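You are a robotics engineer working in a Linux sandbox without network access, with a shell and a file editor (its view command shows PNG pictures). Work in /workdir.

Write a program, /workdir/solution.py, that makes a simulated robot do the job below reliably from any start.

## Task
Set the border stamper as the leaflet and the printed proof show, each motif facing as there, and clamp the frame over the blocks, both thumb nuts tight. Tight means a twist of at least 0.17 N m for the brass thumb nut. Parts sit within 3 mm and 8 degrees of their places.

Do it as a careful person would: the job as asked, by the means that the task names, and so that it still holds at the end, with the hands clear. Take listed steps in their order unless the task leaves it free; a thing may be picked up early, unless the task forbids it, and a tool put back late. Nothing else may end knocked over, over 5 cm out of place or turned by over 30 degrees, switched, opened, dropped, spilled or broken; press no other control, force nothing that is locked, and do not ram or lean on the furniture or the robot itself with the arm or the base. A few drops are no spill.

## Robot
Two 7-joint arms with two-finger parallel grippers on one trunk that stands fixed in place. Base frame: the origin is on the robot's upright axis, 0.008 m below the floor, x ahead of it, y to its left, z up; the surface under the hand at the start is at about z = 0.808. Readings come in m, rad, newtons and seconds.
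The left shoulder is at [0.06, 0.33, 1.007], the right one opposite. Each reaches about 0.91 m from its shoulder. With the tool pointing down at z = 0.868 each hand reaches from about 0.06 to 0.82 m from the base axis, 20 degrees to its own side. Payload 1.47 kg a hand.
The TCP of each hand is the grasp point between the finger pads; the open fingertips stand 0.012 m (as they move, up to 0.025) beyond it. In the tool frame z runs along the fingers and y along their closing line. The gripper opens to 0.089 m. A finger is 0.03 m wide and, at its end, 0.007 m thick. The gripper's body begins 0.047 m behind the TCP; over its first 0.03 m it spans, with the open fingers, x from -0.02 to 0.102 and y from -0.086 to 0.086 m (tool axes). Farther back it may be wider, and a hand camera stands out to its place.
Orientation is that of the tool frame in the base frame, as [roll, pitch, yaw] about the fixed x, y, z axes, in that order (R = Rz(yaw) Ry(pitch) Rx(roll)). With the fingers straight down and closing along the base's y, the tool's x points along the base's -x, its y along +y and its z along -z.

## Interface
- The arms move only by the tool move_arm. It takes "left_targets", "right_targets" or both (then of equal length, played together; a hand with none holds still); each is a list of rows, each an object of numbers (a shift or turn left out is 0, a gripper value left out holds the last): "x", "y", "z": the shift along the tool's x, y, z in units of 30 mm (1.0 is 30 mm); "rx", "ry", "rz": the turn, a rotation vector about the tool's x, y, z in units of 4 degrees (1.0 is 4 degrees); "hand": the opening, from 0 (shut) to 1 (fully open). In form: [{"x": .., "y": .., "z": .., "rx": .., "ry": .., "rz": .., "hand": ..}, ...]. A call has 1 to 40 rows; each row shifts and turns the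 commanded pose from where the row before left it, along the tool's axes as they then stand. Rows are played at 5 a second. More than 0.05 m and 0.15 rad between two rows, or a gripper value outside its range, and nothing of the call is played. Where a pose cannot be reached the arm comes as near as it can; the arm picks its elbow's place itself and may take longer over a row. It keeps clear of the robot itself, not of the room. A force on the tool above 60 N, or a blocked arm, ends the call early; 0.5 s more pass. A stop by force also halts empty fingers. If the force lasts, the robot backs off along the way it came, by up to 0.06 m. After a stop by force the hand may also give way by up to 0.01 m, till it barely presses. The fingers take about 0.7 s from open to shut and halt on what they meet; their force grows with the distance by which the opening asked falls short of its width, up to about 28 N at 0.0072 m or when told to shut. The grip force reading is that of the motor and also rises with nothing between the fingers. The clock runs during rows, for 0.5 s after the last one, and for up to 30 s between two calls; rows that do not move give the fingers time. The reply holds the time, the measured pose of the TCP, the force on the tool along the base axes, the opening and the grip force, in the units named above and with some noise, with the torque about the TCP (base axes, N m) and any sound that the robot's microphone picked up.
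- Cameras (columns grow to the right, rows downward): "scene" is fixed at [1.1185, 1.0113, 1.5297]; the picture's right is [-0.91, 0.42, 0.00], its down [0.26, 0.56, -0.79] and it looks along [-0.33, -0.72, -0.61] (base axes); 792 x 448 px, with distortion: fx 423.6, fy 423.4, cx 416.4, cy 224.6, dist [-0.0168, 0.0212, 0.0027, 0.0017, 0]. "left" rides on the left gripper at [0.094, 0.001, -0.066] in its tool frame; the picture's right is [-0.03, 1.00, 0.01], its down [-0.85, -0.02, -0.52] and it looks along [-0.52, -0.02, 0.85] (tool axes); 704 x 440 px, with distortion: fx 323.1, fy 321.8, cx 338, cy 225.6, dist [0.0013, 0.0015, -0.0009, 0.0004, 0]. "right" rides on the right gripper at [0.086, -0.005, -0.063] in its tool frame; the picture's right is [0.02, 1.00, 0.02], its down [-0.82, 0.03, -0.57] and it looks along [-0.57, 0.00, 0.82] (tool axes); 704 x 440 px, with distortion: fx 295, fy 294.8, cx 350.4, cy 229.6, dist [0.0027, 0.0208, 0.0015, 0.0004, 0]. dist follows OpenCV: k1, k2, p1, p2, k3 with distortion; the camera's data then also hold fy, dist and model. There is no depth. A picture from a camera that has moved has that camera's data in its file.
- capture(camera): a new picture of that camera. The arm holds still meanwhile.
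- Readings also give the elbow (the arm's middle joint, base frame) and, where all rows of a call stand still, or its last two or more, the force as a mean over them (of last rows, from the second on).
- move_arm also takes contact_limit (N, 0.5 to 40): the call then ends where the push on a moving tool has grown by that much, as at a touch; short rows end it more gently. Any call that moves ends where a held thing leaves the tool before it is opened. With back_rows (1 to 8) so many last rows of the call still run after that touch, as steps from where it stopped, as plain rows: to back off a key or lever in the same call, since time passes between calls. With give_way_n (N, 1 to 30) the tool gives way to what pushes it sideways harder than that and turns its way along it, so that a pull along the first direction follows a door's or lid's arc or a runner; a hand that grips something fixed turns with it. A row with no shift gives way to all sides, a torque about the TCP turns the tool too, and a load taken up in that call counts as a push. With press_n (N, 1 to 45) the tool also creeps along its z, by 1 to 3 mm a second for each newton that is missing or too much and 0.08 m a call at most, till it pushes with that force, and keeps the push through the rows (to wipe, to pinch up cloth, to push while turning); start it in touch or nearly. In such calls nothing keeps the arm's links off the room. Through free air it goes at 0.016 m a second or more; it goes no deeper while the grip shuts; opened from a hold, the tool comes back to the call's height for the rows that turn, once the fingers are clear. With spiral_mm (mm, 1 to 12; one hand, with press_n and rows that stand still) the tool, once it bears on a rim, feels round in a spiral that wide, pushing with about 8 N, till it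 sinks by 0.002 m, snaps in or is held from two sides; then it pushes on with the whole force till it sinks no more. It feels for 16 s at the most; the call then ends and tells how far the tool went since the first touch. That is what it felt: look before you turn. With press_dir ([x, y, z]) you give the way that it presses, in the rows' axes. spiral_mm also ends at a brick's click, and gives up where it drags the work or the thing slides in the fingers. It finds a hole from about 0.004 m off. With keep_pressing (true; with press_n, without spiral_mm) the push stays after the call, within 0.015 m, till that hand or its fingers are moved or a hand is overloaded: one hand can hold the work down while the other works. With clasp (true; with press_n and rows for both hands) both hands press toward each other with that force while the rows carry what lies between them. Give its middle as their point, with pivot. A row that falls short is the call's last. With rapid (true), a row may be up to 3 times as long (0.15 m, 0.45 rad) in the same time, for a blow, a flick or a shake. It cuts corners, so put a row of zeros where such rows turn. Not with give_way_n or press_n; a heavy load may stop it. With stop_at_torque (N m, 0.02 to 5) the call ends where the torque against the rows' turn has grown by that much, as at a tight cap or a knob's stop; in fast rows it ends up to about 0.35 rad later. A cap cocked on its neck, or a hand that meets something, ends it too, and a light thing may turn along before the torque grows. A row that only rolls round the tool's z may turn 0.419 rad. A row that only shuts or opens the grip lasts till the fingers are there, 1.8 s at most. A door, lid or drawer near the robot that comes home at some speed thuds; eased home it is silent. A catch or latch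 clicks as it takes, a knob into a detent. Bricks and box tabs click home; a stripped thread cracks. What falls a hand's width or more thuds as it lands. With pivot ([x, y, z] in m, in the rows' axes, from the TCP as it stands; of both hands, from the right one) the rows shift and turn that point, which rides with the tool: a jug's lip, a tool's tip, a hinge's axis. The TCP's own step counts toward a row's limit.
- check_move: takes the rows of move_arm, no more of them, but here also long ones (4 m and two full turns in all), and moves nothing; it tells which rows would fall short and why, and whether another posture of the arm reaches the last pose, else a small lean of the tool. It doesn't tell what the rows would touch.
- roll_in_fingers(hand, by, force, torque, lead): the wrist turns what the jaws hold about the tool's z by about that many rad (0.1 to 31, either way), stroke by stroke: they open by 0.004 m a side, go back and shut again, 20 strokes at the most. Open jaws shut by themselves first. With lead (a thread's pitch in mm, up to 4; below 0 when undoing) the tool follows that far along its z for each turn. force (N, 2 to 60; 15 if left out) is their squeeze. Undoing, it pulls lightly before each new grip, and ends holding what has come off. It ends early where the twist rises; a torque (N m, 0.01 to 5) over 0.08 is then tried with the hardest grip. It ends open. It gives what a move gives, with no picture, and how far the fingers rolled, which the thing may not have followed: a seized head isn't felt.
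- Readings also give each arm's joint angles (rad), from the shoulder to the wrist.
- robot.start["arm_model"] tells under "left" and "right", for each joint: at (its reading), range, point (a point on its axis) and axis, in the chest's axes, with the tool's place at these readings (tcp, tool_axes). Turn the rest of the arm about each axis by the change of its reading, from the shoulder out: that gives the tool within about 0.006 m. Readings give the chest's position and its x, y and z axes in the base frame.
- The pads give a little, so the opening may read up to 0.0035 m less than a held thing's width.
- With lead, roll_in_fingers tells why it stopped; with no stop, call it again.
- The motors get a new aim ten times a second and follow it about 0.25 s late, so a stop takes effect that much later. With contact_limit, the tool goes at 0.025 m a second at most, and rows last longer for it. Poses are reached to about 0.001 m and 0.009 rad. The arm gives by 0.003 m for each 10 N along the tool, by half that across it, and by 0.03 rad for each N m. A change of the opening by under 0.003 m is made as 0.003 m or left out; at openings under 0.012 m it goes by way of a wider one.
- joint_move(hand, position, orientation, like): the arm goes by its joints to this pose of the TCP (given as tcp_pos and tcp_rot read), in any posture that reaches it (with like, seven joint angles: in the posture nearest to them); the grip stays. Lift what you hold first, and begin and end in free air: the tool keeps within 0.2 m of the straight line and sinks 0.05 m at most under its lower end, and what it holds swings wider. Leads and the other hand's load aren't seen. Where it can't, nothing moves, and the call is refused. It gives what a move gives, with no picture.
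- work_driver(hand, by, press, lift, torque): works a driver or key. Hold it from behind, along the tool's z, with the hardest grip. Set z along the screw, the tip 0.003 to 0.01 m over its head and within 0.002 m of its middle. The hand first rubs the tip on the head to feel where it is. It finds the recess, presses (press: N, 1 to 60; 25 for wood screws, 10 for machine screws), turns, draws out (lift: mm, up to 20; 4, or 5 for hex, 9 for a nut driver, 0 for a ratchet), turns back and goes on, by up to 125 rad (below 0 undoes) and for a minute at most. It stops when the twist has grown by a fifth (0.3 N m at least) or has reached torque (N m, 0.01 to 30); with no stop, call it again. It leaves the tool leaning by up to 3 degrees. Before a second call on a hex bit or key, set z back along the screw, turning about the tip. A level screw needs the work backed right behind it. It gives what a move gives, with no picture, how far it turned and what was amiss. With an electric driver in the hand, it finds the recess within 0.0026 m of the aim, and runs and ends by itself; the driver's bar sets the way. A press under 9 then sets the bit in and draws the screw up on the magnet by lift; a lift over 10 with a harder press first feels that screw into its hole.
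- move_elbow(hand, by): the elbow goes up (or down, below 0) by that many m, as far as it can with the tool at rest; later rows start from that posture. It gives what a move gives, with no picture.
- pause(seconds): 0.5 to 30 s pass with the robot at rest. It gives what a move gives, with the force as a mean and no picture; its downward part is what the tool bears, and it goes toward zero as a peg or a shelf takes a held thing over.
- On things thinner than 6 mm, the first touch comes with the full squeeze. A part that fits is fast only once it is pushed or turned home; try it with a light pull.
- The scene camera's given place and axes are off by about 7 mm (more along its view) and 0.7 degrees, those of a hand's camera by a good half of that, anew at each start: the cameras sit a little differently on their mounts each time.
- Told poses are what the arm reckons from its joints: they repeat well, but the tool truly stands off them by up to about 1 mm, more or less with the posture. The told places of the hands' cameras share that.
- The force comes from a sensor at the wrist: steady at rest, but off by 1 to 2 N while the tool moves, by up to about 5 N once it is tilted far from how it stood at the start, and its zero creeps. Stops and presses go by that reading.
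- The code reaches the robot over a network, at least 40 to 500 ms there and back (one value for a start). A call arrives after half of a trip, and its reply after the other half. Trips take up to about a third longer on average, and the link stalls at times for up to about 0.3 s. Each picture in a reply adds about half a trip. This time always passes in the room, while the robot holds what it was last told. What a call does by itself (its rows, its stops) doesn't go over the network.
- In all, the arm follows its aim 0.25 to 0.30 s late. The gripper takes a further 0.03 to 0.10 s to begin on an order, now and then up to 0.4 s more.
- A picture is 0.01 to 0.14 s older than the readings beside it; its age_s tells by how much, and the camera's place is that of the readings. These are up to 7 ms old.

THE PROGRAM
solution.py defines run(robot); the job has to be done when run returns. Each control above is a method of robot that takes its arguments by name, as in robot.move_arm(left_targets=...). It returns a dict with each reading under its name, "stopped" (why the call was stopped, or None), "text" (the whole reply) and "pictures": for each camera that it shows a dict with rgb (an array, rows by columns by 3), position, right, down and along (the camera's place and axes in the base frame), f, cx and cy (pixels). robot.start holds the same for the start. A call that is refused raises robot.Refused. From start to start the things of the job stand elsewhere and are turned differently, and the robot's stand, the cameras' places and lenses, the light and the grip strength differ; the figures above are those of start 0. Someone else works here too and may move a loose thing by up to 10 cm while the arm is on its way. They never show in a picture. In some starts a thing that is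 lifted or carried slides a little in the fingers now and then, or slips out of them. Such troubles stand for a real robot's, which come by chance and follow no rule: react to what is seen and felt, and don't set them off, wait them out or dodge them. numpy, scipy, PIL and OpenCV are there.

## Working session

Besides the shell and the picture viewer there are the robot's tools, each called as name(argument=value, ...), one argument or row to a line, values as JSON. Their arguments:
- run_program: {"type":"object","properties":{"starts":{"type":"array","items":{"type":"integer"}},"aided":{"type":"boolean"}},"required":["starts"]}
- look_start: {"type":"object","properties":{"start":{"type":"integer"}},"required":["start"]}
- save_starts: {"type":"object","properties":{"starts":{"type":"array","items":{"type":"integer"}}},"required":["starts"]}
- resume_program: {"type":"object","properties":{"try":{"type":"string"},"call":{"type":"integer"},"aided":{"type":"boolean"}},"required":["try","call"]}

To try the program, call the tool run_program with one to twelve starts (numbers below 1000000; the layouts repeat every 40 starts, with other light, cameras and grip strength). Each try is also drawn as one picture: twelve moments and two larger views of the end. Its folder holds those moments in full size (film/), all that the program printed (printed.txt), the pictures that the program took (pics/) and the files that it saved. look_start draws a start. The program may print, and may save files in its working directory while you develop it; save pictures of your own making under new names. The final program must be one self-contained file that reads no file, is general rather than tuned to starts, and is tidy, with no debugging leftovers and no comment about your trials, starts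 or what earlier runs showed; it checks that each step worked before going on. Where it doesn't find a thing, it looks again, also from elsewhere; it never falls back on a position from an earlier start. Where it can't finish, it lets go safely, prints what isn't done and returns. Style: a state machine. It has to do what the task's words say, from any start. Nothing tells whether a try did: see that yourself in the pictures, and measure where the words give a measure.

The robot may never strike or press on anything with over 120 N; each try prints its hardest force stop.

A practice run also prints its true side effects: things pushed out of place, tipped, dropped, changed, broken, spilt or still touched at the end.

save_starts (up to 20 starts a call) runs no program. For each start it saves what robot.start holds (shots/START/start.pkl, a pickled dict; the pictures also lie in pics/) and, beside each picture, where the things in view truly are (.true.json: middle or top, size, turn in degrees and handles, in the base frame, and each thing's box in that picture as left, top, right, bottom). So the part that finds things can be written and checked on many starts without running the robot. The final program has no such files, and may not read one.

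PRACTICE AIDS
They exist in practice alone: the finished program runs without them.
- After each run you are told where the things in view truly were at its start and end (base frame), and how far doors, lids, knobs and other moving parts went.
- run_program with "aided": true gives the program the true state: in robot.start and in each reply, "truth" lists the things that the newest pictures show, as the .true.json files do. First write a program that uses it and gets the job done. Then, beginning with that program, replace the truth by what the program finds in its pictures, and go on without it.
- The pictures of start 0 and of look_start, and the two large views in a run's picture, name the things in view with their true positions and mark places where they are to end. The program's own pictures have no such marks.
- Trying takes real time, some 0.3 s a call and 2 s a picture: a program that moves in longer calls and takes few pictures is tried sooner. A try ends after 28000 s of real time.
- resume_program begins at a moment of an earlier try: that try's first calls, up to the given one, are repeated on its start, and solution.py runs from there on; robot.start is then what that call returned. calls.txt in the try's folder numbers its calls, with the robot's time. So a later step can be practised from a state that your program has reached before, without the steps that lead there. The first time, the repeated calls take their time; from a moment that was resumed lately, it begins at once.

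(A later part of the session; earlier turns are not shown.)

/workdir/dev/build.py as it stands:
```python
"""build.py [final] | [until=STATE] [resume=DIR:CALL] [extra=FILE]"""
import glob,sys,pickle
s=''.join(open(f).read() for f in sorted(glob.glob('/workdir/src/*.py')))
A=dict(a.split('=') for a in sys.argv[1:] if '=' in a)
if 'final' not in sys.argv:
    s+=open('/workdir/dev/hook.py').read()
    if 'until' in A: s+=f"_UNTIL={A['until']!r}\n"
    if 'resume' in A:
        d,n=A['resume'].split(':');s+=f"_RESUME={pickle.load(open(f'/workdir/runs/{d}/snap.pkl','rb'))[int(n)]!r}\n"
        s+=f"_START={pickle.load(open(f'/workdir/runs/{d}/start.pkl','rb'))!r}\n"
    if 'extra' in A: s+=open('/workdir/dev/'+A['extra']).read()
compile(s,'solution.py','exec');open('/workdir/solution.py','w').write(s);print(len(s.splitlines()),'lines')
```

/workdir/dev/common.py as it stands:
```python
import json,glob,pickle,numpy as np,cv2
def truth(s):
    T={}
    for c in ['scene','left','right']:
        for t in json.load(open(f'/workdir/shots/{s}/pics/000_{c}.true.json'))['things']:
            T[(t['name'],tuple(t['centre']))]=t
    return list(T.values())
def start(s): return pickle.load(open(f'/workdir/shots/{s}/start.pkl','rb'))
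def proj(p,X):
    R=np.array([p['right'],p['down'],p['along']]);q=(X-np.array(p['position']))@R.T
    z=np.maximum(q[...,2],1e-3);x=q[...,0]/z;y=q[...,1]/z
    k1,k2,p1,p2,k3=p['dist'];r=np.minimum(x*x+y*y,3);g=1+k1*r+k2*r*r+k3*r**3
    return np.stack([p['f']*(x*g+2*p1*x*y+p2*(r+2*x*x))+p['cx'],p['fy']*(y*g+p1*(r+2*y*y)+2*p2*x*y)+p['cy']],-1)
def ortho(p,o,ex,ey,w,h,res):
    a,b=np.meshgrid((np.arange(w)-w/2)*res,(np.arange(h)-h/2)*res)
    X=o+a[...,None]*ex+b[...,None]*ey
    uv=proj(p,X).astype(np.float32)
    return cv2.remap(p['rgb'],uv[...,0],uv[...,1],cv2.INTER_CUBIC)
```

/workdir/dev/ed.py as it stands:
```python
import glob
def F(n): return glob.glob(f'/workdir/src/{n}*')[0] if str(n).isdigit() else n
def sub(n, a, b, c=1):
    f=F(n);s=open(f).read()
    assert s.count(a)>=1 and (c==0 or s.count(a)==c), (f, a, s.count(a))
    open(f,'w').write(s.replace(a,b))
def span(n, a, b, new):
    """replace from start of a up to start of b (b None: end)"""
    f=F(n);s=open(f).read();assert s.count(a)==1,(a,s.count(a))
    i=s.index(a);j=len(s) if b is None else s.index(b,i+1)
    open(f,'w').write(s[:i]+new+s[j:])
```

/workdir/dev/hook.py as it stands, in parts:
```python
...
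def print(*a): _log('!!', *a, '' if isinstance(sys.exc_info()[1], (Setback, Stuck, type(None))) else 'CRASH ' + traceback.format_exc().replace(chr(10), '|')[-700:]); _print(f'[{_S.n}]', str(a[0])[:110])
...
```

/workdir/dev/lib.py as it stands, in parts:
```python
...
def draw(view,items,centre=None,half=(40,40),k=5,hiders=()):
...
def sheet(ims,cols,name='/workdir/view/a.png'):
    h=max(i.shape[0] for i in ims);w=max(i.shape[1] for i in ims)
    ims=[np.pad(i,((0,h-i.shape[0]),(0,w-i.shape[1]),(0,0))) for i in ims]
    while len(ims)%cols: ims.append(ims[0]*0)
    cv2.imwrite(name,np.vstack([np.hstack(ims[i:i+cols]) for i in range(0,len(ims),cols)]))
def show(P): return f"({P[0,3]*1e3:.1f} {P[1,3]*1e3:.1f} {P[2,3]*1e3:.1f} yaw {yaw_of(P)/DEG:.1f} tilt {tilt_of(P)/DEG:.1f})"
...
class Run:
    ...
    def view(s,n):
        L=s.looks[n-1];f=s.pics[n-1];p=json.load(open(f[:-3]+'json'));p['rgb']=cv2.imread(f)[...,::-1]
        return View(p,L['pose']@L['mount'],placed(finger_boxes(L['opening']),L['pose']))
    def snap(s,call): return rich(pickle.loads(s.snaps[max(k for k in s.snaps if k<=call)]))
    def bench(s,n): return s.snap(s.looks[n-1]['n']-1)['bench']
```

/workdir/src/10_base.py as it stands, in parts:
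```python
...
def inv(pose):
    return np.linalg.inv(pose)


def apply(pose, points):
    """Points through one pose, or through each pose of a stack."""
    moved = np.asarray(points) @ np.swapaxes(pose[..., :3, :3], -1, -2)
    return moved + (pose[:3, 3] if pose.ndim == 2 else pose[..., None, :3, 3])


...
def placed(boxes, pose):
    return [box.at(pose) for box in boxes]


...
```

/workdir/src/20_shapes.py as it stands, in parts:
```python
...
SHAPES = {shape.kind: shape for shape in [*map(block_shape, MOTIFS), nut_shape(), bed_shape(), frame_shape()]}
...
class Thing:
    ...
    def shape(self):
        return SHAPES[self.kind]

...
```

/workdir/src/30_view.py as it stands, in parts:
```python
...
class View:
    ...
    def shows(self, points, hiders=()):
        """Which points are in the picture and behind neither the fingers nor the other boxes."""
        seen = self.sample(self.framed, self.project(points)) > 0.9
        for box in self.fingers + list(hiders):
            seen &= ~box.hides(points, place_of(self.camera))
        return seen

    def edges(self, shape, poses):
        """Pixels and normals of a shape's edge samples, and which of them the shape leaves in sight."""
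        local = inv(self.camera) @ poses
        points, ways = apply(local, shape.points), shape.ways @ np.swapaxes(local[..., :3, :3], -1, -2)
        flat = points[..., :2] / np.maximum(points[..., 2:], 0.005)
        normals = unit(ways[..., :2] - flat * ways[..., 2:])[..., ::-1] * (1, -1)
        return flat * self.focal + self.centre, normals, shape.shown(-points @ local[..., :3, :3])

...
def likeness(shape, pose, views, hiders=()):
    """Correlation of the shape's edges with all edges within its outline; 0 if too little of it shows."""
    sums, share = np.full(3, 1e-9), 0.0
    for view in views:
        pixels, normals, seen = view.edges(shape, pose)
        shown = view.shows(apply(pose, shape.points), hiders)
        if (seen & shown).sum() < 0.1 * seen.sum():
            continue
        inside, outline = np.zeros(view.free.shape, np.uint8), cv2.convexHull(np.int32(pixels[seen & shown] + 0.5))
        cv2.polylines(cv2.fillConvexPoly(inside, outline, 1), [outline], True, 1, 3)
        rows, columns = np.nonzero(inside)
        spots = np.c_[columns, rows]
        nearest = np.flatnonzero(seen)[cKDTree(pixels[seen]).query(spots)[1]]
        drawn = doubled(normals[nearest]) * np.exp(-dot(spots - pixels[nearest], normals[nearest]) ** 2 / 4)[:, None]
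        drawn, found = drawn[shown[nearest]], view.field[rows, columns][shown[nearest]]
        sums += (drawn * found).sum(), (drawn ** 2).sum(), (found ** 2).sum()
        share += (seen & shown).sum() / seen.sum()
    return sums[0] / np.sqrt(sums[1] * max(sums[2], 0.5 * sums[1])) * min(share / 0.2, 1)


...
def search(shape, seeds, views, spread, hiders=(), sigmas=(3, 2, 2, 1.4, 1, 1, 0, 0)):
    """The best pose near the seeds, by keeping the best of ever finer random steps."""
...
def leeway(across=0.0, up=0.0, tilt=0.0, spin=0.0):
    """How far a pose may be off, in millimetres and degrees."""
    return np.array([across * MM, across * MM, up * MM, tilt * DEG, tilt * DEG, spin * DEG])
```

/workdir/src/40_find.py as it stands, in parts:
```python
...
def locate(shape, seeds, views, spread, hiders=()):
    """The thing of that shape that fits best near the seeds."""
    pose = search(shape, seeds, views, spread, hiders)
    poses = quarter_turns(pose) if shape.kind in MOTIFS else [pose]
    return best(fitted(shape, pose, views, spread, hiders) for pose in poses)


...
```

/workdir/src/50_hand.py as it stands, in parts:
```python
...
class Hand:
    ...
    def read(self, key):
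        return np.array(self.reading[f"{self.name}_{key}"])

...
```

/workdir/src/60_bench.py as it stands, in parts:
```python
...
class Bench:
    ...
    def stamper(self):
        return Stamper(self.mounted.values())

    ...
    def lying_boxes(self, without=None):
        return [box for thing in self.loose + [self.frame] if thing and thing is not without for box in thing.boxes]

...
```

```bash
cd /workdir/dev && sed -n '60,80p' lib.py; sed -n '/^def fitted/,/^def best/p;/^def locate/,/^$/p' ../src/*.py | head -40; cat > t.py <<'EOF'
from lib import *
R=Run('049_start42');ims=[]
for n,sn in ((121,108),(245,231)):
    L=[l for l in R.looks if l['n']==n][0]
    v=R.view(n);b=R.snap(sn)['bench']
    if isinstance(v,tuple): v=v[0]
    load=Thing(*L['load'])
    hid=b.lying_boxes()+placed(load.boxes,L['pose'])
    t=locate(b.stamper,b.bed.pose,[v],leeway(2.5,1.2,0,.7),hid)
    px,nn,seen=v.edges(b.stamper,b.bed.pose);sh=v.shows(apply(b.bed.pose,b.stamper.points),hid)
    print(t.fit,show(inv(b.bed.pose)@t.pose),(seen&sh).sum()/seen.sum())
    ims.append(draw(v,[(b.stamper,t.pose)],None,(352,220),1.1,hid))
sheet(ims,2)
EOF
timeout 100 python t.py
```

```text
        s.snaps=pickle.load(open(D+'snap.pkl','rb')) if glob.glob(D+'snap.pkl') else {}
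    def view(s,n):
        L=s.looks[n-1];f=s.pics[n-1];p=json.load(open(f[:-3]+'json'));p['rgb']=cv2.imread(f)[...,::-1]
        return View(p,L['pose']@L['mount'],placed(finger_boxes(L['opening']),L['pose']))
    def snap(s,call): return rich(pickle.loads(s.snaps[max(k for k in s.snaps if k<=call)]))
    def bench(s,n): return s.snap(s.looks[n-1]['n']-1)['bench']
def fitted(shape, pose, views, spread, hiders=()):
    """The thing drawn onto the pictures; a nut on its side is allowed for its knurl, which its shape lacks."""
    pose = refine(shape, pose, views, spread, hiders)
    knurl = 0.2 * np.sin(tilt_of(pose)) * (shape.kind == "nut")
    return Thing(shape.kind, pose, likeness(shape, pose, views, hiders) * (1 + knurl))


def locate(shape, seeds, views, spread, hiders=()):
def locate(shape, seeds, views, spread, hiders=()):
    """The thing of that shape that fits best near the seeds."""
    """The thing of that shape that fits best near the seeds."""
    pose = search(shape, seeds, views, spread, hiders)
    pose = search(shape, seeds, views, spread, hiders)
    poses = quarter_turns(pose) if shape.kind in MOTIFS else [pose]
    poses = quarter_turns(pose) if shape.kind in MOTIFS else [pose]
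    return best(fitted(shape, pose, views, spread, hiders) for pose in poses)
    return best(fitted(shape, pose, views, spread, hiders) for pose in poses)



def standing_parts(spot, kinds, views, level, hiders):
    """The best fit of each kind standing at a spot, on a surface at that level or a board's height off it."""
    seeds = [flat_pose((*spot[:2], level + z), yaw)
             for z, yaw in grid((-BOARD_TOP, 0, BOARD_TOP), np.arange(24) * 15 * DEG)]
    for kind in kinds:
        part = locate(SHAPES[kind], seeds, views, leeway(4, 2, 2, 6), hiders)
        yield fitted(part.shape, part.pose, views, leeway(3, 3, 10, 10), hiders)


def lying_parts(spot, kinds, views, hiders):
    """The best fits of each kind leaning, lying and upside down at a spot."""
    for kind, tilts in itertools.product(kinds, ((15, 30), (42, 56), (80, 100), (135, 180))):
        seeds = [shift(*spot) @ turn(Z * way) @ turn(Y * tilt) @ turn(Z * spin) @ shift(*-SHAPES[kind].middle)
                 for tilt, way, spin in grid(tilts, np.arange(0, 360, 20), (0, 120, 240)) * DEG]
        yield locate(SHAPES[kind], seeds, views, leeway(3, 3, 10, 10), hiders)


def credible(part, views, level, hiders):
    """Whether a part fits the views, is in sight, and lies neither in the air nor inside something."""
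    buried = np.any([box.distance(part.points) < -2 * MM for box in hiders], 0)Traceback (most recent call last):
  File "/workdir/dev/t.py", line 5, in <module>
    v=R.view(n);b=R.snap(sn)['bench']
  File "/workdir/dev/lib.py", line 62, in view
    L=s.looks[n-1];f=s.pics[n-1];p=json.load(open(f[:-3]+'json'));p['rgb']=cv2.imread(f)[...,::-1]
      ~~~~~~~^^^^^
IndexError: list index out of range
```

```bash
cd /workdir/dev && cat > t.py <<'EOF'
from lib import *
R=Run('049_start42');ims=[]
for n in (28,47):
    L=R.looks[n-1];v=R.view(n);b=R.bench(n)
    load=Thing(*L['load'])
    hid=b.lying_boxes()+placed(load.boxes,L['pose'])
    t=locate(b.stamper,b.bed.pose,[v],leeway(2.5,1.2,0,.7),hid)
    px,nn,seen=v.edges(b.stamper,b.bed.pose);sh=v.shows(apply(b.bed.pose,b.stamper.points),hid)
    print(t.fit,show(inv(b.bed.pose)@t.pose),(seen&sh).sum()/seen.sum())
    ims.append(draw(v,[(b.stamper,t.pose)],None,(352,220),1.1,hid))
sheet(ims,2)
EOF
timeout 100 python t.py
```

```text
0.0 (-0.0 -0.0 0.1 yaw 0.1 tilt 0.0) 0.08133086876155268
0.0 (1.0 -0.3 0.1 yaw -0.0 tilt 0.0) 0.08530805687203792
```

View /workdir/view/a.png

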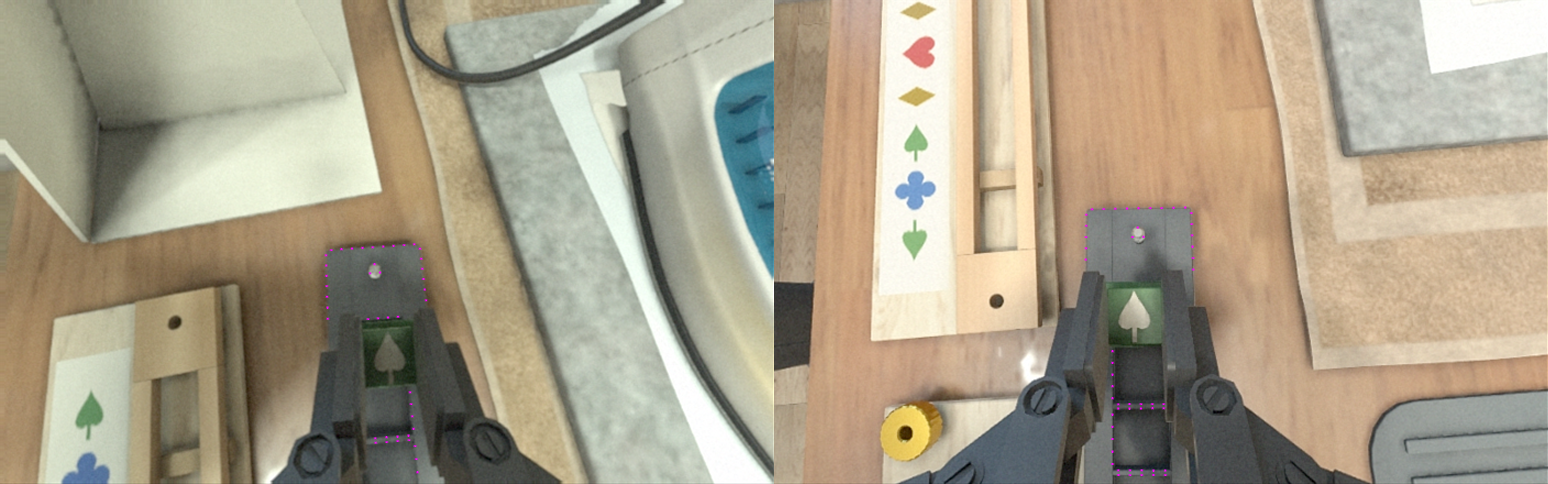

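```bash
cd /workdir/dev && cat > t.py <<'EOF'
from ed import *
sub(30, '''        shown = view.shows(apply(pose, shape.points), hiders)
        if (seen & shown).sum() < 0.1 * seen.sum():
            continue
''', '''        shown = view.shows(apply(pose, shape.points), hiders)
        in_sight = (seen & shown).sum() / np.clip(seen.sum(), 1, 200)    # of a long thing, one end is enough
        if in_sight < 0.1:
            continue
''')
sub(30, "        share += (seen & shown).sum() / seen.sum()\n", "        share += in_sight\n")
from lib import *
R=Run('049_start42')
for n in (28,47,55):
    L=R.looks[n-1];v=R.view(n);b=R.bench(n)
    load=Thing(*L['load'])
    hid=b.lying_boxes()+placed(load.boxes,L['pose'])
    t=locate(b.stamper,b.bed.pose,[v],leeway(2.5,1.2,0,.7),hid)
    print(t.fit,show(inv(b.bed.pose)@t.pose))
print({k:(len(s.points),v.edges(s,b.bed.pose)[2].sum()) for k,s in SHAPES.items()})
EOF
timeout 100 python t.py; cd ..; grep -ah -A1 "  load " runs/04[3-9]*/log.txt | grep -a " bed " | grep -o ") 0\.[0-9]*" | cut -c3-5 | sort | uniq -c
```

```text
0.5574894758259044 (-0.0 -0.0 0.1 yaw 0.1 tilt 0.0)
0.5811211268094206 (1.0 -0.3 0.1 yaw -0.0 tilt 0.0)
0.5854542840358111 (0.4 -0.4 -0.1 yaw -0.1 tilt 0.0)
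{'heart': (199, np.int64(173)), 'flower': (202, np.int64(176)), 'leaf': (195, np.int64(169)), 'diamond': (192, np.int64(166)), 'nut': (312, np.int64(81)), 'bed': (612, np.int64(349)), 'frame': (564, np.int64(482))}
      1 0.3
      2 0.4
     47 0.5
    259 0.6
    189 0.7
      2 0.8
```

View /workdir/runs/049_start41/film.png

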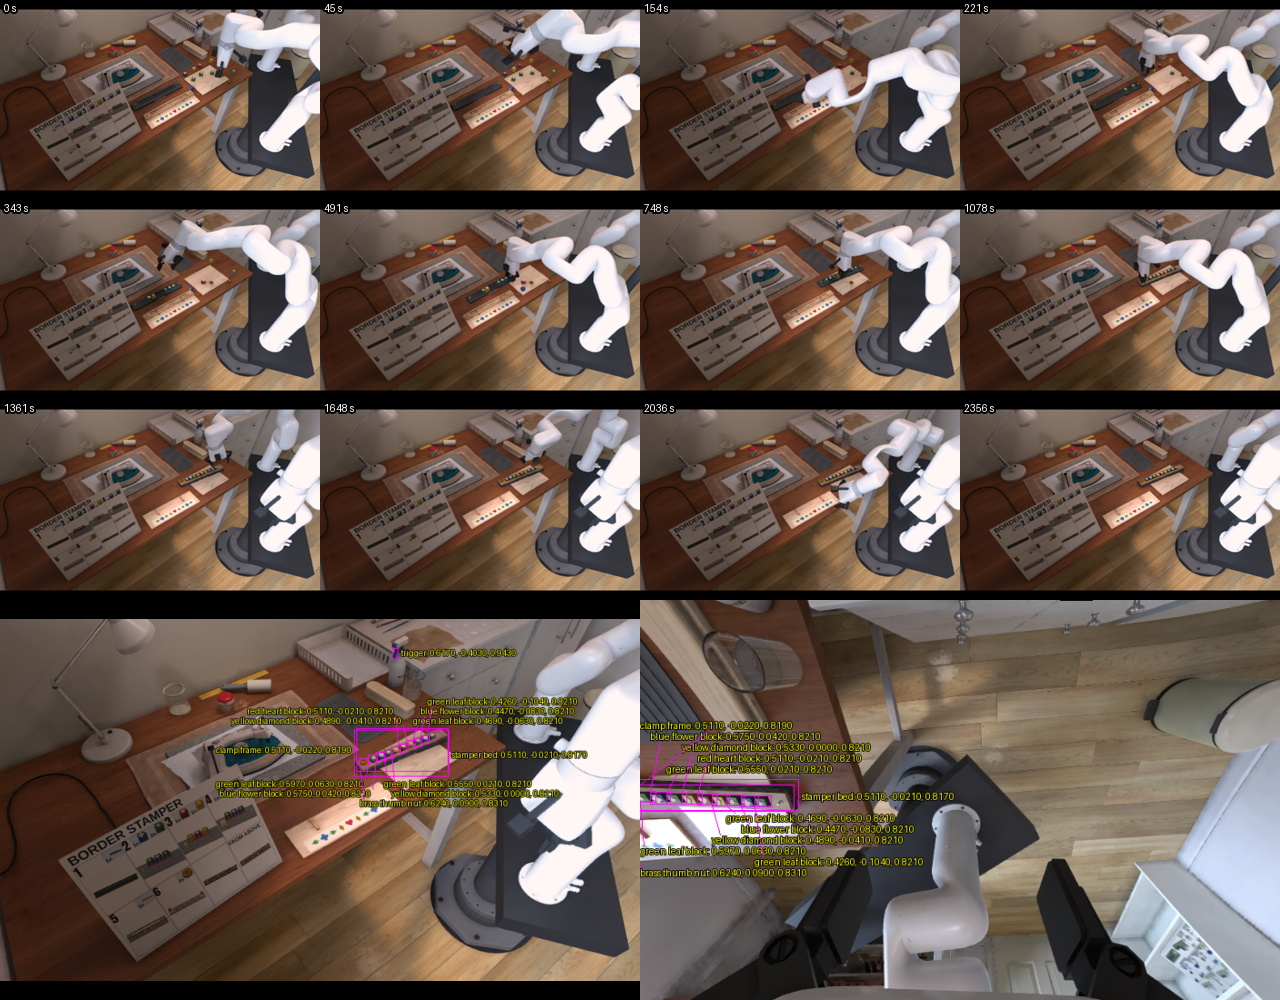

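```bash
cd /workdir && cat > dev/t.py <<'EOF'
import glob,re,collections
C=collections.Counter();N=collections.Counter();runs=0
for f in sorted(glob.glob('/workdir/runs/0[34]*/log.txt')):
    L=open(f,errors='ignore').read().split('\n');k=None;runs+=any('FIND_BED' in l for l in L[:2]) and len(L)>200
    for i,l in enumerate(L):
        m=re.search(r'  held (\w+)',l)
        if m: k=m.group(1);k='block' if k in('leaf','flower','heart','diamond') else k;N[k]+=1
        if '!!' in l and ('left the tool' in l or 'slipped' in l):
            C[k]+=1
            if k=='nut': print(f.split('/')[3],l[:70],'->',[x for x in L if '!!' in x][-1][-60:])
print(runs,C,N)
EOF
timeout 60 python dev/t.py
```

```text
031_start25 [104 p22 262s] !! CLEAR_LANE: stopped in row 6 (left hand): the held t -> [658 p125 2002s] !! The stamper is set and clamped.
031_start25 [134 p29 324s] !! CLEAR_LANE: stopped in row 4 (left hand): the held t -> [658 p125 2002s] !! The stamper is set and clamped.
031_start25 [465 p83 1175s] !! PUT_NUT: stopped in row 8 (left hand): the held thi -> [658 p125 2002s] !! The stamper is set and clamped.
038_start12 [142 p30 329s] !! CLEAR_LANE: stopped in row 7 (left hand): the held t -> [593 p127 1754s] !! The stamper is set and clamped. 
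045_start2 [394 p72 942s] !! PUT_NUT: stopped in row 10 (left hand): the held thi -> [652 p118 1910s] !! The stamper is set and clamped. 
045_start2 [428 p79 1037s] !! PUT_NUT: stopped in row 4 (right hand): the held th -> [652 p118 1910s] !! The stamper is set and clamped. 
047_start53 [386 p74 836s] !! PUT_NUT: stopped in row 8 (right hand): the held thi -> [618 p108 1639s] !! The stamper is set and clamped. 
048_start41 [617 p108 1355s] !! PUT_NUT: the nut has slipped out of the fingers  -> e nuts are not tight; the stamper is not back in its place. 
048_start47 [392 p75 1047s] !! PUT_NUT: stopped in row 7 (left hand): the held thi -> [499 p93 1485s] !! The stamper is set and clamped. 
049_start41 [507 p101 1330s] !! PUT_NUT: stopped in row 11 (right hand): the held  -> e nuts are not tight; the stamper is not back in its place. 
49 Counter({'block': 11, 'nut': 10, 'bed': 5, 'frame': 4}) Counter({'block': 665, 'nut': 285, 'bed': 130, 'frame': 104})
```

```bash
cd /workdir; grep -n "in_sight" src/30_view.py; dev/lg 049_start46 455 499 170 | grep -av "elbow"; grep -a " place \| put " runs/049_start46/log.txt | head -3| cut -c1-160; awk '$1>=465 && $1<=474' runs/049_start46/joints.txt | cut -d' ' -f1,19-; dev/lg 049_start41 148 200 260 | grep -av "elbow\|feel" | head -24
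```

```text
95:        in_sight = (seen & shown).sum() / np.clip(seen.sum(), 1, 200)    # of a long thing, one end is enough
96:        if in_sight < 0.1:
106:        share += in_sight
[455 p75] bed True (315.8 -70.4 6.0 y-23.4 t0.9) 0.71 err[-1.6 -0.2 -0.5] y0.2 t1
[455 p75] sits True nut (-0.4 0.2 0.5 y0.7 t1.8) 0.83 err[-0.3 0.7 0.7] y8.9 t1
[455 p75] RETURN_BED cpu 185
[458 p76] bed True (316.1 -70.1 6.0 y-23.3 t0.9) 0.74 err[-1.6 -0.7 -0.5] y0.4 t1
[462 p76] feel False [ 0.7 -0. 0.2] 0.38 [ 1.4 -1.5 0.5]
[463 p76] held bed 56.0 28.0 (157.4 0.0 24.0 y-180.0 t179.9)
[472 p76] !! RETURN_BED: the bed did not slide: stopped in row 36 (right hand): the force on the tool changed by as much as was asked; the commanded pose now lies on the 
[472 p76] RECOVER cpu 189
[474 p76] feel True [ 1.1 0.6 39.9] -0.06 [-2.8 -3.7 0.8]
[485 p79] bed True (3.8 -0.6 -0.0 y0.0 t0.0) 0.76 err[-1.9 -0.7 0.5] y-0.4 t0
[494 p82] parts
[494 p82] COUNT_PARTS cpu 230
[494 p82] WITHDRAW cpu 230
[499 p82] !! The stamper is set and clamped. 
[499 p82] end cpu 230
[61 p18 144s]   place (315.3 -69.1 0.0 y-24.0 t0.0) board (341.5 -51.3 0.0 y12.6 t0.0) cup [566.  141.5   0. ]
[163 p32 338s]   put (204.8 -114.6 0.0 y-30.0 t0.0)
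[178 p33 370s]   put (140.6 -138.3 8.0 y-150.0 t0.0)
465 0.3713 -0.2277 0.8858
466 0.404 -0.2759 0.8829
467 0.4387 -0.2638 0.8537
468 0.4822 -0.2225 0.8399
469 0.528 -0.1799 0.8361
470 0.5736 -0.1379 0.836
471 0.621 -0.0923 0.8377
472 0.648 -0.0681 0.8319
473 0.648 -0.0681 0.8319
474 0.6491 -0.0675 0.8319
[150 p30] held heart 19.9 17.7 (-0.0 -0.0 33.9 y90.0 t179.8)
[152 p30] STOP stopped in row 9 (left hand): the held thing left the tool; the commanded pose is now the measured one
[152 p30] !! CLEAR_LANE: stopped in row 9 (left hand): the held thing left the tool; the commanded pose is now the measured one 
[152 p30] RECOVER cpu 92
[164 p33] bed True (0.2 -0.4 -0.0 y-0.2 t0.0) 0.72 err[-0.4 -0.8 0.1] y0.5 t0
[173 p36] parts nut(348.9 -108.2 8.0 y120.3 t0.0)0.85 flower(222.4 -67.4 14.0 y-165.7 t101.3)0.78 heart(311.1 -74.7 8.0 y-16.6 t0.0)0.72 diamond(510.4 65.9 0.0 y6.5 t0.0)0.82 leaf(552.9 -111.9 0.0 y-141.4 t0.0)0.77 nut(458.4 -157.1 12.6 y-86.0 t90.1)0.80
[173 p36] STOW_FRAME cpu 120
[173 p36] COUNT_PARTS cpu 120
[173 p36] CLEAR_LANE cpu 120
[182 p39] parts flower(222.2 -67.8 14.0 y99.2 t101.7)0.75 nut(348.9 -108.2 8.0 y120.3 t0.0)0.85 heart(311.1 -74.7 8.0 y-16.6 t0.0)0.72 diamond(510.4 65.9 0.0 y6.5 t0.0)0.82 leaf(552.9 -111.9 0.0 y-141.4 t0.0)0.77 nut(458.4 -157.1 12.6 y-86.0 t90.1)0.80
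[185 p40] confirm left flower (221.1 -66.8 14.3 y-140.1 t97.2) 0.68 err[0.8 0.7 1.5] y30.6 t101
[192 p40] held flower 26.5 18.0 (3.4 0.0 26.2 y0.0 t75.1)
[198 p40] put (264.7 -128.8 21.7 y90.0 t100.0)
[198 p40] CLEAR_LANE cpu 127
[198 p40] CHECK_LANE cpu 127
```

```bash
cd /workdir && timeout 60 python dev/build.py
```

```text
2344 lines
```

run_program(
  starts=[42,59,60,61,62,63,66,67],
  aided=true,
)

```text
start 42: the program ran to its end; ended at 1479 s after 475 calls; force stops 0; side effects: none; picture: runs/050_start42/film.png
truly, at the start (base frame, m): stamper bed middle [0.715, 0.251, 0.812], turned -90.0 degrees; green leaf block middle [0.723, 0.03, 0.815], turned -137.0 degrees; blue flower block middle [0.621, -0.18, 0.815], turned -94.0 degrees; green leaf block middle [0.658, -0.109, 0.815], turned 34.0 degrees; yellow diamond block middle [0.584, -0.227, 0.806], turned 102.0 degrees; red heart block middle [0.6, -0.113, 0.815], turned 68.0 degrees; yellow diamond block middle [0.732, -0.065, 0.815], turned 67.0 degrees; green leaf block middle [0.64, -0.238, 0.806], turned 87.0 degrees; blue flower block middle [0.682, -0.054, 0.815], turned 144.0 degrees; green leaf block middle [0.727, -0.225, 0.806], turned 169.0 degrees; clamp frame middle [0.614, 0.213, 0.81], turned -155.0 degrees; brass thumb nut middle [0.794, -0.147, 0.802], turned 17.0 degrees; brass thumb nut middle [0.604, 0.011, 0.81], turned 96.0 degrees; proof board middle [0.6, 0.232, 0.803], turned -83.0 degrees; block board middle [0.678, -0.082, 0.799], turned -84.0 degrees
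truly, at the end (base frame, m): stamper bed middle [0.722, 0.249, 0.812], turned -90.0 degrees; green leaf block middle [0.722, 0.189, 0.816], turned 90.0 degrees; blue flower block middle [0.721, 0.338, 0.816], turned -180.0 degrees; green leaf block middle [0.721, 0.368, 0.816], turned 90.0 degrees; yellow diamond block middle [0.722, 0.219, 0.816], turned 91.0 degrees; red heart block middle [0.722, 0.249, 0.816], turned -89.0 degrees; yellow diamond block middle [0.721, 0.278, 0.816], turned 90.0 degrees; green leaf block middle [0.722, 0.129, 0.816], turned -90.0 degrees; blue flower block middle [0.722, 0.159, 0.816], turned -180.0 degrees; green leaf block middle [0.722, 0.308, 0.816], turned -90.0 degrees; clamp frame middle [0.722, 0.249, 0.815], turned -90.0 degrees; brass thumb nut middle [0.723, 0.091, 0.826], turned -119.0 degrees; brass thumb nut middle [0.721, 0.407, 0.826], turned 132.0 degrees
truly, parts that move: spray button slides from 0 (shut) to 5 (open) mm: -0 at the start, -0 to -0 on the way, -0 at the end; steam dial turns from 0 (shut) to 120 (open) degrees: 0 at the start, 0 to 0 on the way, 0 at the end; filler flap turns from 0 (shut) to 125 (open) degrees: 0 at the start, 0 to 0 on the way, 0 at the end
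[475] The stamper is set and clamped.

start 59: the program ran to its end; ended at 1680 s after 509 calls; force stops 0; side effects: none; picture: runs/050_start59/film.png
truly, at the start (base frame, m): stamper bed middle [0.601, 0.244, 0.813], turned -91.0 degrees; green leaf block middle [0.6, -0.241, 0.808], turned 58.0 degrees; blue flower block middle [0.472, -0.122, 0.816], turned 18.0 degrees; green leaf block middle [0.394, -0.068, 0.808], turned -122.0 degrees; yellow diamond block middle [0.456, -0.061, 0.816], turned 73.0 degrees; red heart block middle [0.407, -0.122, 0.813], turned 28.0 degrees; yellow diamond block middle [0.46, 0.003, 0.816], turned 114.0 degrees; green leaf block middle [0.471, -0.243, 0.808], turned 146.0 degrees; blue flower block middle [0.601, -0.179, 0.816], turned -49.0 degrees; green leaf block middle [0.634, -0.061, 0.808], turned -100.0 degrees; clamp frame middle [0.49, 0.245, 0.812], turned -33.0 degrees; brass thumb nut middle [0.559, -0.064, 0.812], turned -26.0 degrees; brass thumb nut middle [0.412, -0.241, 0.803], turned 35.0 degrees; proof board middle [0.474, 0.236, 0.804], turned -92.0 degrees; block board middle [0.514, -0.096, 0.8], turned -92.0 degrees; spray button middle [0.814, 0.295, 0.939], slid to -0.0 (shut 0.0, open 0.005)
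truly, at the end (base frame, m): stamper bed middle [0.597, 0.252, 0.813], turned -90.0 degrees; green leaf block middle [0.597, 0.373, 0.818], turned 90.0 degrees; blue flower block middle [0.597, 0.163, 0.818], turned -90.0 degrees; green leaf block middle [0.597, 0.312, 0.818], turned -90.0 degrees; yellow diamond block middle [0.597, 0.283, 0.818], turned 90.0 degrees; red heart block middle [0.597, 0.253, 0.818], turned -90.0 degrees; yellow diamond block middle [0.597, 0.223, 0.818], turned -90.0 degrees; green leaf block middle [0.597, 0.193, 0.818], turned 90.0 degrees; blue flower block middle [0.597, 0.342, 0.818], turned 0.0 degrees; green leaf block middle [0.597, 0.132, 0.818], turned -90.0 degrees; clamp frame middle [0.596, 0.251, 0.816], turned -90.0 degrees; brass thumb nut middle [0.597, 0.41, 0.827], turned 161.0 degrees; brass thumb nut middle [0.597, 0.094, 0.827], turned 145.0 degrees; leaflet middle [0.541, 0.664, 0.929], turned -92.0 degrees
truly, parts that move: spray button slides from 0 (shut) to 5 (open) mm: -0 at the start, -0 to -0 on the way, -0 at the end; steam dial turns from 0 (shut) to 120 (open) degrees: 0 at the start, 0 to 0 on the way, 0 at the end; filler flap turns from 0 (shut) to 125 (open) degrees: 0 at the start, 0 to 0 on the way, 0 at the end; trigger turns from 0 (shut) to 17 (open) degrees: -0 at the start, -0 to -0 on the way, -0 at the end
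[163] PULL_BED: the bed has slipped out of the fingers
[509] The stamper is set and clamped.

start 60: the program ran to its end; ended at 1934 s after 704 calls; force stops 0; side effects: none; picture: runs/050_start60/film.png
truly, at the start (base frame, m): stamper bed middle [0.817, 0.109, 0.827], turned -133.0 degrees; green leaf block middle [0.53, -0.268, 0.821], turned 72.0 degrees; blue flower block middle [0.473, -0.062, 0.828], turned 171.0 degrees; green leaf block middle [0.412, -0.141, 0.825], turned -72.0 degrees; yellow diamond block middle [0.43, -0.236, 0.821], turned -78.0 degrees; red heart block middle [0.44, -0.022, 0.821], turned -177.0 degrees; yellow diamond block middle [0.603, -0.012, 0.828], turned 39.0 degrees; green leaf block middle [0.488, 0.037, 0.821], turned 144.0 degrees; blue flower block middle [0.635, -0.091, 0.828], turned 101.0 degrees; green leaf block middle [0.566, -0.048, 0.828], turned 56.0 degrees; clamp frame middle [0.749, 0.152, 0.826], turned -37.0 degrees; brass thumb nut middle [0.406, -0.058, 0.817], turned 40.0 degrees; brass thumb nut middle [0.532, -0.128, 0.824], turned -41.0 degrees; block board middle [0.543, -0.094, 0.813], turned -133.0 degrees; filling cup middle [0.503, -0.393, 0.857], turned 89.0 degrees; wooden clapper middle [0.661, -0.363, 0.829], turned -40.0 degrees
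truly, at the end (base frame, m): stamper bed middle [0.564, -0.13, 0.832], turned -137.0 degrees; green leaf block middle [0.52, -0.172, 0.836], turned 43.0 degrees; blue flower block middle [0.629, -0.069, 0.836], turned -136.0 degrees; green leaf block middle [0.607, -0.089, 0.836], turned -137.0 degrees; yellow diamond block middle [0.586, -0.11, 0.836], turned -136.0 degrees; red heart block middle [0.564, -0.13, 0.836], turned -137.0 degrees; yellow diamond block middle [0.542, -0.151, 0.836], turned 44.0 degrees; green leaf block middle [0.651, -0.048, 0.836], turned 43.0 degrees; blue flower block middle [0.499, -0.192, 0.836], turned 133.0 degrees; green leaf block middle [0.476, -0.212, 0.836], turned -137.0 degrees; clamp frame middle [0.564, -0.13, 0.835], turned 43.0 degrees; brass thumb nut middle [0.679, -0.022, 0.846], turned 51.0 degrees; brass thumb nut middle [0.713, 0.065, 0.82], turned 73.0 degrees; filling cup middle [0.503, -0.393, 0.857], turned 89.0 degrees; trigger middle [0.624, -0.476, 0.959], turned to -0.0 degrees (shut 0.0, open 17.0)
truly, parts that move: trigger turns from 0 (shut) to 17 (open) degrees: -0 at the start, -0 to -0 on the way, -0 at the end; spray button slides from 0 (shut) to 5 (open) mm: -0 at the start, -0 to -0 on the way, -0 at the end; steam dial turns from 0 (shut) to 120 (open) degrees: 0 at the start, 0 to 0 on the way, 0 at the end; filler flap turns from 0 (shut) to 125 (open) degrees: 0 at the start, 0 to 0 on the way, 0 at the end
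[366] TIGHTEN_NUT: the fingers did not get hold of the nut
[426] TIGHTEN_NUT: the fingers did not get hold of the nut
[561] PUT_NUT: there is no way to take the nut
[591] PUT_NUT: there is no way to take the nut
[639] PUT_NUT: there is no way to take the nut
[669] PUT_NUT: there is no way to take the nut
[699] PUT_NUT: there is no way to take the nut
[704] Not done: 1 of the nuts are not tight; the stamper is not back in its place.

start 61: the program ran to its end; ended at 2064 s after 639 calls; force stops 0; side effects: none; picture: runs/050_start61/film.png
truly, at the start (base frame, m): stamper bed middle [0.767, 0.16, 0.814], turned -134.0 degrees; green leaf block middle [0.387, -0.221, 0.809], turned 141.0 degrees; blue flower block middle [0.578, 0.026, 0.809], turned 135.0 degrees; green leaf block middle [0.287, -0.147, 0.809], turned -162.0 degrees; yellow diamond block middle [0.368, -0.06, 0.816], turned -1.0 degrees; red heart block middle [0.3, -0.072, 0.809], turned 120.0 degrees; yellow diamond block middle [0.437, 0.053, 0.809], turned 8.0 degrees; green leaf block middle [0.508, -0.132, 0.816], turned 36.0 degrees; blue flower block middle [0.614, -0.094, 0.809], turned -126.0 degrees; green leaf block middle [0.39, 0.003, 0.809], turned -46.0 degrees; clamp frame middle [0.697, 0.194, 0.814], turned -25.0 degrees; brass thumb nut middle [0.497, 0.031, 0.812], turned -74.0 degrees; brass thumb nut middle [0.589, -0.037, 0.812], turned 145.0 degrees; block board middle [0.483, -0.059, 0.801], turned -132.0 degrees; filling cup middle [0.438, -0.328, 0.844], turned 8.0 degrees; trigger middle [0.559, -0.416, 0.947], turned to -0.0 degrees (shut 0.0, open 17.0)
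truly, at the end (base frame, m): stamper bed middle [0.489, -0.063, 0.82], turned -146.0 degrees; green leaf block middle [0.44, -0.097, 0.824], turned 34.0 degrees; blue flower block middle [0.415, -0.113, 0.824], turned -56.0 degrees; green leaf block middle [0.539, -0.03, 0.824], turned -146.0 degrees; yellow diamond block middle [0.514, -0.046, 0.824], turned 34.0 degrees; red heart block middle [0.489, -0.063, 0.824], turned -147.0 degrees; yellow diamond block middle [0.464, -0.08, 0.824], turned -146.0 degrees; green leaf block middle [0.391, -0.131, 0.824], turned -146.0 degrees; blue flower block middle [0.564, -0.013, 0.824], turned 34.0 degrees; green leaf block middle [0.589, 0.004, 0.824], turned 34.0 degrees; clamp frame middle [0.489, -0.063, 0.822], turned -146.0 degrees; brass thumb nut middle [0.621, 0.025, 0.834], turned 19.0 degrees; brass thumb nut middle [0.684, -0.006, 0.81], turned 132.0 degrees; trigger middle [0.559, -0.416, 0.947], turned to -0.0 degrees (shut 0.0, open 17.0); water sprayer middle [0.55, -0.434, 0.894], turned -116.0 degrees; filling cup middle [0.438, -0.328, 0.844], turned 8.0 degrees
truly, parts that move: trigger turns from 0 (shut) to 17 (open) degrees: -0 at the start, -0 to -0 on the way, -0 at the end; filler flap turns from 0 (shut) to 125 (open) degrees: 0 at the start, 0 to 0 on the way, 0 at the end; spray button slides from 0 (shut) to 5 (open) mm: -0 at the start, -0 to -0 on the way, -0 at the end; steam dial turns from 0 (shut) to 120 (open) degrees: 0 at the start, 0 to 0 on the way, 0 at the end
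[324] TIGHTEN_NUT: the fingers did not get hold of the nut
[507] PUT_NUT: there is no way to take the nut
[537] PUT_NUT: there is no way to take the nut
[567] PUT_NUT: there is no way to take the nut
[600] PUT_NUT: there is no way to take the nut
[634] PUT_NUT: there is no way to take the nut
[639] Not done: 1 of the nuts are not tight; the stamper is not back in its place.

start 62: the program ran to its end; ended at 1640 s after 495 calls; force stops 0; side effects: none; picture: runs/050_start62/film.png
truly, at the start (base frame, m): stamper bed middle [0.611, 0.493, 0.812], turned -100.0 degrees; green leaf block middle [0.417, 0.08, 0.815], turned 112.0 degrees; blue flower block middle [0.576, 0.005, 0.806], turned -101.0 degrees; green leaf block middle [0.612, 0.16, 0.811], turned -106.0 degrees; yellow diamond block middle [0.591, 0.264, 0.811], turned 112.0 degrees; red heart block middle [0.583, 0.112, 0.815], turned -48.0 degrees; yellow diamond block middle [0.435, 0.006, 0.806], turned -25.0 degrees; green leaf block middle [0.513, 0.258, 0.815], turned 103.0 degrees; blue flower block middle [0.404, 0.235, 0.806], turned 83.0 degrees; green leaf block middle [0.381, 0.17, 0.806], turned 71.0 degrees; clamp frame middle [0.506, 0.519, 0.815], turned -95.0 degrees; brass thumb nut middle [0.454, -0.063, 0.802], turned -31.0 degrees; brass thumb nut middle [0.464, 0.235, 0.811], turned -67.0 degrees; block board middle [0.506, 0.154, 0.799], turned -97.0 degrees; proof board middle [0.481, 0.521, 0.803], turned -95.0 degrees; filling cup middle [0.721, -0.091, 0.842], turned 121.0 degrees
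truly, at the end (base frame, m): stamper bed middle [0.612, 0.493, 0.812], turned -100.0 degrees; green leaf block middle [0.634, 0.612, 0.816], turned 80.0 degrees; blue flower block middle [0.596, 0.405, 0.816], turned 170.0 degrees; green leaf block middle [0.59, 0.376, 0.816], turned -100.0 degrees; yellow diamond block middle [0.618, 0.523, 0.816], turned 80.0 degrees; red heart block middle [0.612, 0.494, 0.816], turned -100.0 degrees; yellow diamond block middle [0.607, 0.464, 0.816], turned 80.0 degrees; green leaf block middle [0.602, 0.434, 0.816], turned 80.0 degrees; blue flower block middle [0.629, 0.582, 0.816], turned -11.0 degrees; green leaf block middle [0.623, 0.552, 0.816], turned -100.0 degrees; clamp frame middle [0.613, 0.494, 0.815], turned 79.0 degrees; brass thumb nut middle [0.641, 0.649, 0.826], turned -66.0 degrees; brass thumb nut middle [0.584, 0.338, 0.826], turned 177.0 degrees; proof board middle [0.481, 0.521, 0.803], turned -95.0 degrees
truly, parts that move: spray button slides from 0 (shut) to 5 (open) mm: -0 at the start, -0 to -0 on the way, -0 at the end; filler flap turns from 0 (shut) to 125 (open) degrees: 0 at the start, 0 to 0 on the way, 0 at the end; trigger turns from 0 (shut) to 17 (open) degrees: -0 at the start, -0 to -0 on the way, -0 at the end
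[95] CLEAR_LANE: the fingers did not get hold of the flower
[270] SET_BLOCK: a diamond is missing
[495] The stamper is set and clamped.

start 63: the program ran to its end; ended at 1641 s after 521 calls; force stops 0; side effects: none; picture: runs/050_start63/film.png
truly, at the start (base frame, m): stamper bed middle [0.8, 0.084, 0.809], turned -131.0 degrees; green leaf block middle [0.562, -0.063, 0.811], turned -64.0 degrees; blue flower block middle [0.406, -0.103, 0.804], turned 167.0 degrees; green leaf block middle [0.473, -0.324, 0.804], turned 42.0 degrees; yellow diamond block middle [0.611, -0.043, 0.804], turned 53.0 degrees; red heart block middle [0.628, -0.186, 0.811], turned -32.0 degrees; yellow diamond block middle [0.476, -0.151, 0.811], turned -126.0 degrees; green leaf block middle [0.554, -0.134, 0.811], turned -75.0 degrees; blue flower block middle [0.643, -0.146, 0.811], turned 138.0 degrees; green leaf block middle [0.329, -0.206, 0.804], turned 97.0 degrees; clamp frame middle [0.716, 0.116, 0.809], turned -1.0 degrees; brass thumb nut middle [0.428, -0.26, 0.799], turned -169.0 degrees; brass thumb nut middle [0.455, -0.209, 0.807], turned -132.0 degrees; block board middle [0.539, -0.149, 0.796], turned -134.0 degrees; filling cup middle [0.57, -0.478, 0.839], turned 76.0 degrees; trigger middle [0.638, -0.537, 0.941], turned to -0.0 degrees (shut 0.0, open 17.0)
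truly, at the end (base frame, m): stamper bed middle [0.803, 0.088, 0.809], turned -131.0 degrees; green leaf block middle [0.843, 0.132, 0.814], turned -131.0 degrees; blue flower block middle [0.863, 0.155, 0.814], turned -131.0 degrees; green leaf block middle [0.763, 0.042, 0.814], turned 49.0 degrees; yellow diamond block middle [0.783, 0.065, 0.814], turned 49.0 degrees; red heart block middle [0.803, 0.087, 0.814], turned -131.0 degrees; yellow diamond block middle [0.823, 0.11, 0.814], turned -131.0 degrees; green leaf block middle [0.723, -0.003, 0.814], turned -131.0 degrees; blue flower block middle [0.743, 0.02, 0.814], turned 139.0 degrees; green leaf block middle [0.882, 0.177, 0.814], turned 49.0 degrees; clamp frame middle [0.803, 0.088, 0.812], turned -131.0 degrees; brass thumb nut middle [0.907, 0.206, 0.823], turned -38.0 degrees; brass thumb nut middle [0.699, -0.031, 0.823], turned -177.0 degrees
truly, parts that move: trigger turns from 0 (shut) to 17 (open) degrees: -0 at the start, -0 to -0 on the way, -0 at the end; filler flap turns from 0 (shut) to 125 (open) degrees: 0 at the start, 0 to 0 on the way, 0 at the end; spray button slides from 0 (shut) to 5 (open) mm: -0 at the start, -0 to -0 on the way, -0 at the end; steam dial turns from 0 (shut) to 120 (open) degrees: 0 at the start, 0 to 0 on the way, 0 at the end
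[128] CLEAR_LANE: stopped in row 4 (right hand): the held thing left the tool; the commanded pose is now the measure
[266] SET_BLOCK: the fingers did not get hold of the leaf
[521] The stamper is set and clamped.

start 66: the program ran to its end; ended at 1749 s after 562 calls; force stops 0; side effects: none; picture: runs/050_start66/film.png
truly, at the start (base frame, m): stamper bed middle [0.752, -0.033, 0.819], turned -139.0 degrees; green leaf block middle [0.545, -0.049, 0.813], turned 39.0 degrees; blue flower block middle [0.574, -0.235, 0.813], turned -145.0 degrees; green leaf block middle [0.425, -0.067, 0.818], turned 95.0 degrees; yellow diamond block middle [0.353, -0.099, 0.813], turned -32.0 degrees; red heart block middle [0.405, -0.265, 0.82], turned 27.0 degrees; yellow diamond block middle [0.285, -0.279, 0.813], turned -178.0 degrees; green leaf block middle [0.607, -0.186, 0.817], turned 82.0 degrees; blue flower block middle [0.417, -0.138, 0.82], turned -165.0 degrees; green leaf block middle [0.362, -0.212, 0.82], turned -110.0 degrees; clamp frame middle [0.715, 0.085, 0.816], turned 100.0 degrees; brass thumb nut middle [0.37, -0.354, 0.809], turned 85.0 degrees; brass thumb nut middle [0.27, -0.182, 0.809], turned -146.0 degrees; trigger middle [0.515, -0.542, 0.951], turned to -0.0 degrees (shut 0.0, open 17.0); water sprayer middle [0.515, -0.561, 0.899], turned -89.0 degrees; filling cup middle [0.403, -0.467, 0.849], turned -11.0 degrees
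truly, at the end (base frame, m): stamper bed middle [0.753, -0.031, 0.819], turned -139.0 degrees; green leaf block middle [0.844, 0.048, 0.823], turned 41.0 degrees; blue flower block middle [0.685, -0.09, 0.823], turned -139.0 degrees; green leaf block middle [0.799, 0.008, 0.823], turned -139.0 degrees; yellow diamond block middle [0.777, -0.012, 0.823], turned 41.0 degrees; red heart block middle [0.754, -0.031, 0.823], turned -138.0 degrees; yellow diamond block middle [0.731, -0.051, 0.823], turned 41.0 degrees; green leaf block middle [0.708, -0.07, 0.823], turned 41.0 degrees; blue flower block middle [0.822, 0.028, 0.823], turned -49.0 degrees; green leaf block middle [0.663, -0.11, 0.823], turned -139.0 degrees; clamp frame middle [0.753, -0.032, 0.821], turned -139.0 degrees; brass thumb nut middle [0.634, -0.135, 0.833], turned 159.0 degrees; brass thumb nut middle [0.873, 0.072, 0.833], turned -22.0 degrees; trigger middle [0.515, -0.542, 0.951], turned to -0.0 degrees (shut 0.0, open 17.0); filling cup middle [0.403, -0.467, 0.849], turned -11.0 degrees; water sprayer middle [0.515, -0.561, 0.899], turned -89.0 degrees
truly, parts that move: trigger turns from 0 (shut) to 17 (open) degrees: -0 at the start, -0 to -0 on the way, -0 at the end; filler flap turns from 0 (shut) to 125 (open) degrees: 0 at the start, 0 to 0 on the way, 0 at the end; spray button slides from 0 (shut) to 5 (open) mm: -0 at the start, -0 to -0 on the way, -0 at the end; steam dial turns from 0 (shut) to 120 (open) degrees: 0 at the start, 0 to 0 on the way, 0 at the end
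[152] CLEAR_LANE: the fingers did not get hold of the heart
[386] TIGHTEN_NUT: the jaws are shut, and hold nothing
[562] The stamper is set and clamped.

start 67: the program ran to its end; ended at 1452 s after 479 calls; force stops 0; side effects: none; picture: runs/050_start67/film.png
truly, at the start (base frame, m): stamper bed middle [0.806, 0.063, 0.825], turned -139.0 degrees; green leaf block middle [0.535, -0.149, 0.828], turned -117.0 degrees; blue flower block middle [0.448, -0.05, 0.828], turned 92.0 degrees; green leaf block middle [0.446, -0.21, 0.828], turned -79.0 degrees; yellow diamond block middle [0.587, -0.118, 0.828], turned -48.0 degrees; red heart block middle [0.277, -0.212, 0.82], turned -129.0 degrees; yellow diamond block middle [0.361, -0.227, 0.82], turned 111.0 degrees; green leaf block middle [0.504, -0.238, 0.828], turned 153.0 degrees; blue flower block middle [0.379, -0.161, 0.828], turned 86.0 degrees; green leaf block middle [0.579, -0.226, 0.82], turned 45.0 degrees; clamp frame middle [0.715, 0.09, 0.828], turned -164.0 degrees; brass thumb nut middle [0.408, -0.333, 0.815], turned 34.0 degrees; brass thumb nut middle [0.4, -0.121, 0.824], turned -162.0 degrees; proof board middle [0.682, 0.115, 0.816], turned -135.0 degrees; block board middle [0.487, -0.127, 0.812], turned -131.0 degrees; filling cup middle [0.434, -0.416, 0.855], turned 98.0 degrees
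truly, at the end (base frame, m): stamper bed middle [0.807, 0.063, 0.825], turned -139.0 degrees; green leaf block middle [0.716, -0.015, 0.83], turned -139.0 degrees; blue flower block middle [0.738, 0.004, 0.83], turned 41.0 degrees; green leaf block middle [0.762, 0.024, 0.83], turned 41.0 degrees; yellow diamond block middle [0.829, 0.083, 0.83], turned -139.0 degrees; red heart block middle [0.806, 0.063, 0.83], turned -139.0 degrees; yellow diamond block middle [0.784, 0.044, 0.83], turned -139.0 degrees; green leaf block middle [0.897, 0.141, 0.83], turned 41.0 degrees; blue flower block middle [0.874, 0.122, 0.83], turned 41.0 degrees; green leaf block middle [0.852, 0.102, 0.83], turned -139.0 degrees; clamp frame middle [0.807, 0.064, 0.828], turned -139.0 degrees; brass thumb nut middle [0.687, -0.04, 0.839], turned -47.0 degrees; brass thumb nut middle [0.926, 0.166, 0.839], turned -83.0 degrees; filling cup middle [0.434, -0.416, 0.855], turned 98.0 degrees; trigger middle [0.582, -0.496, 0.958], turned to -0.0 degrees (shut 0.0, open 17.0); water sprayer middle [0.583, -0.516, 0.905], turned -87.0 degrees
truly, parts that move: trigger turns from 0 (shut) to 17 (open) degrees: -0 at the start, -0 to -0 on the way, -0 at the end; heat dial turns from 0 (shut) to 270 (open) degrees: 0 at the start, 0 to 0 on the way, 0 at the end
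[479] The stamper is set and clamped.
```

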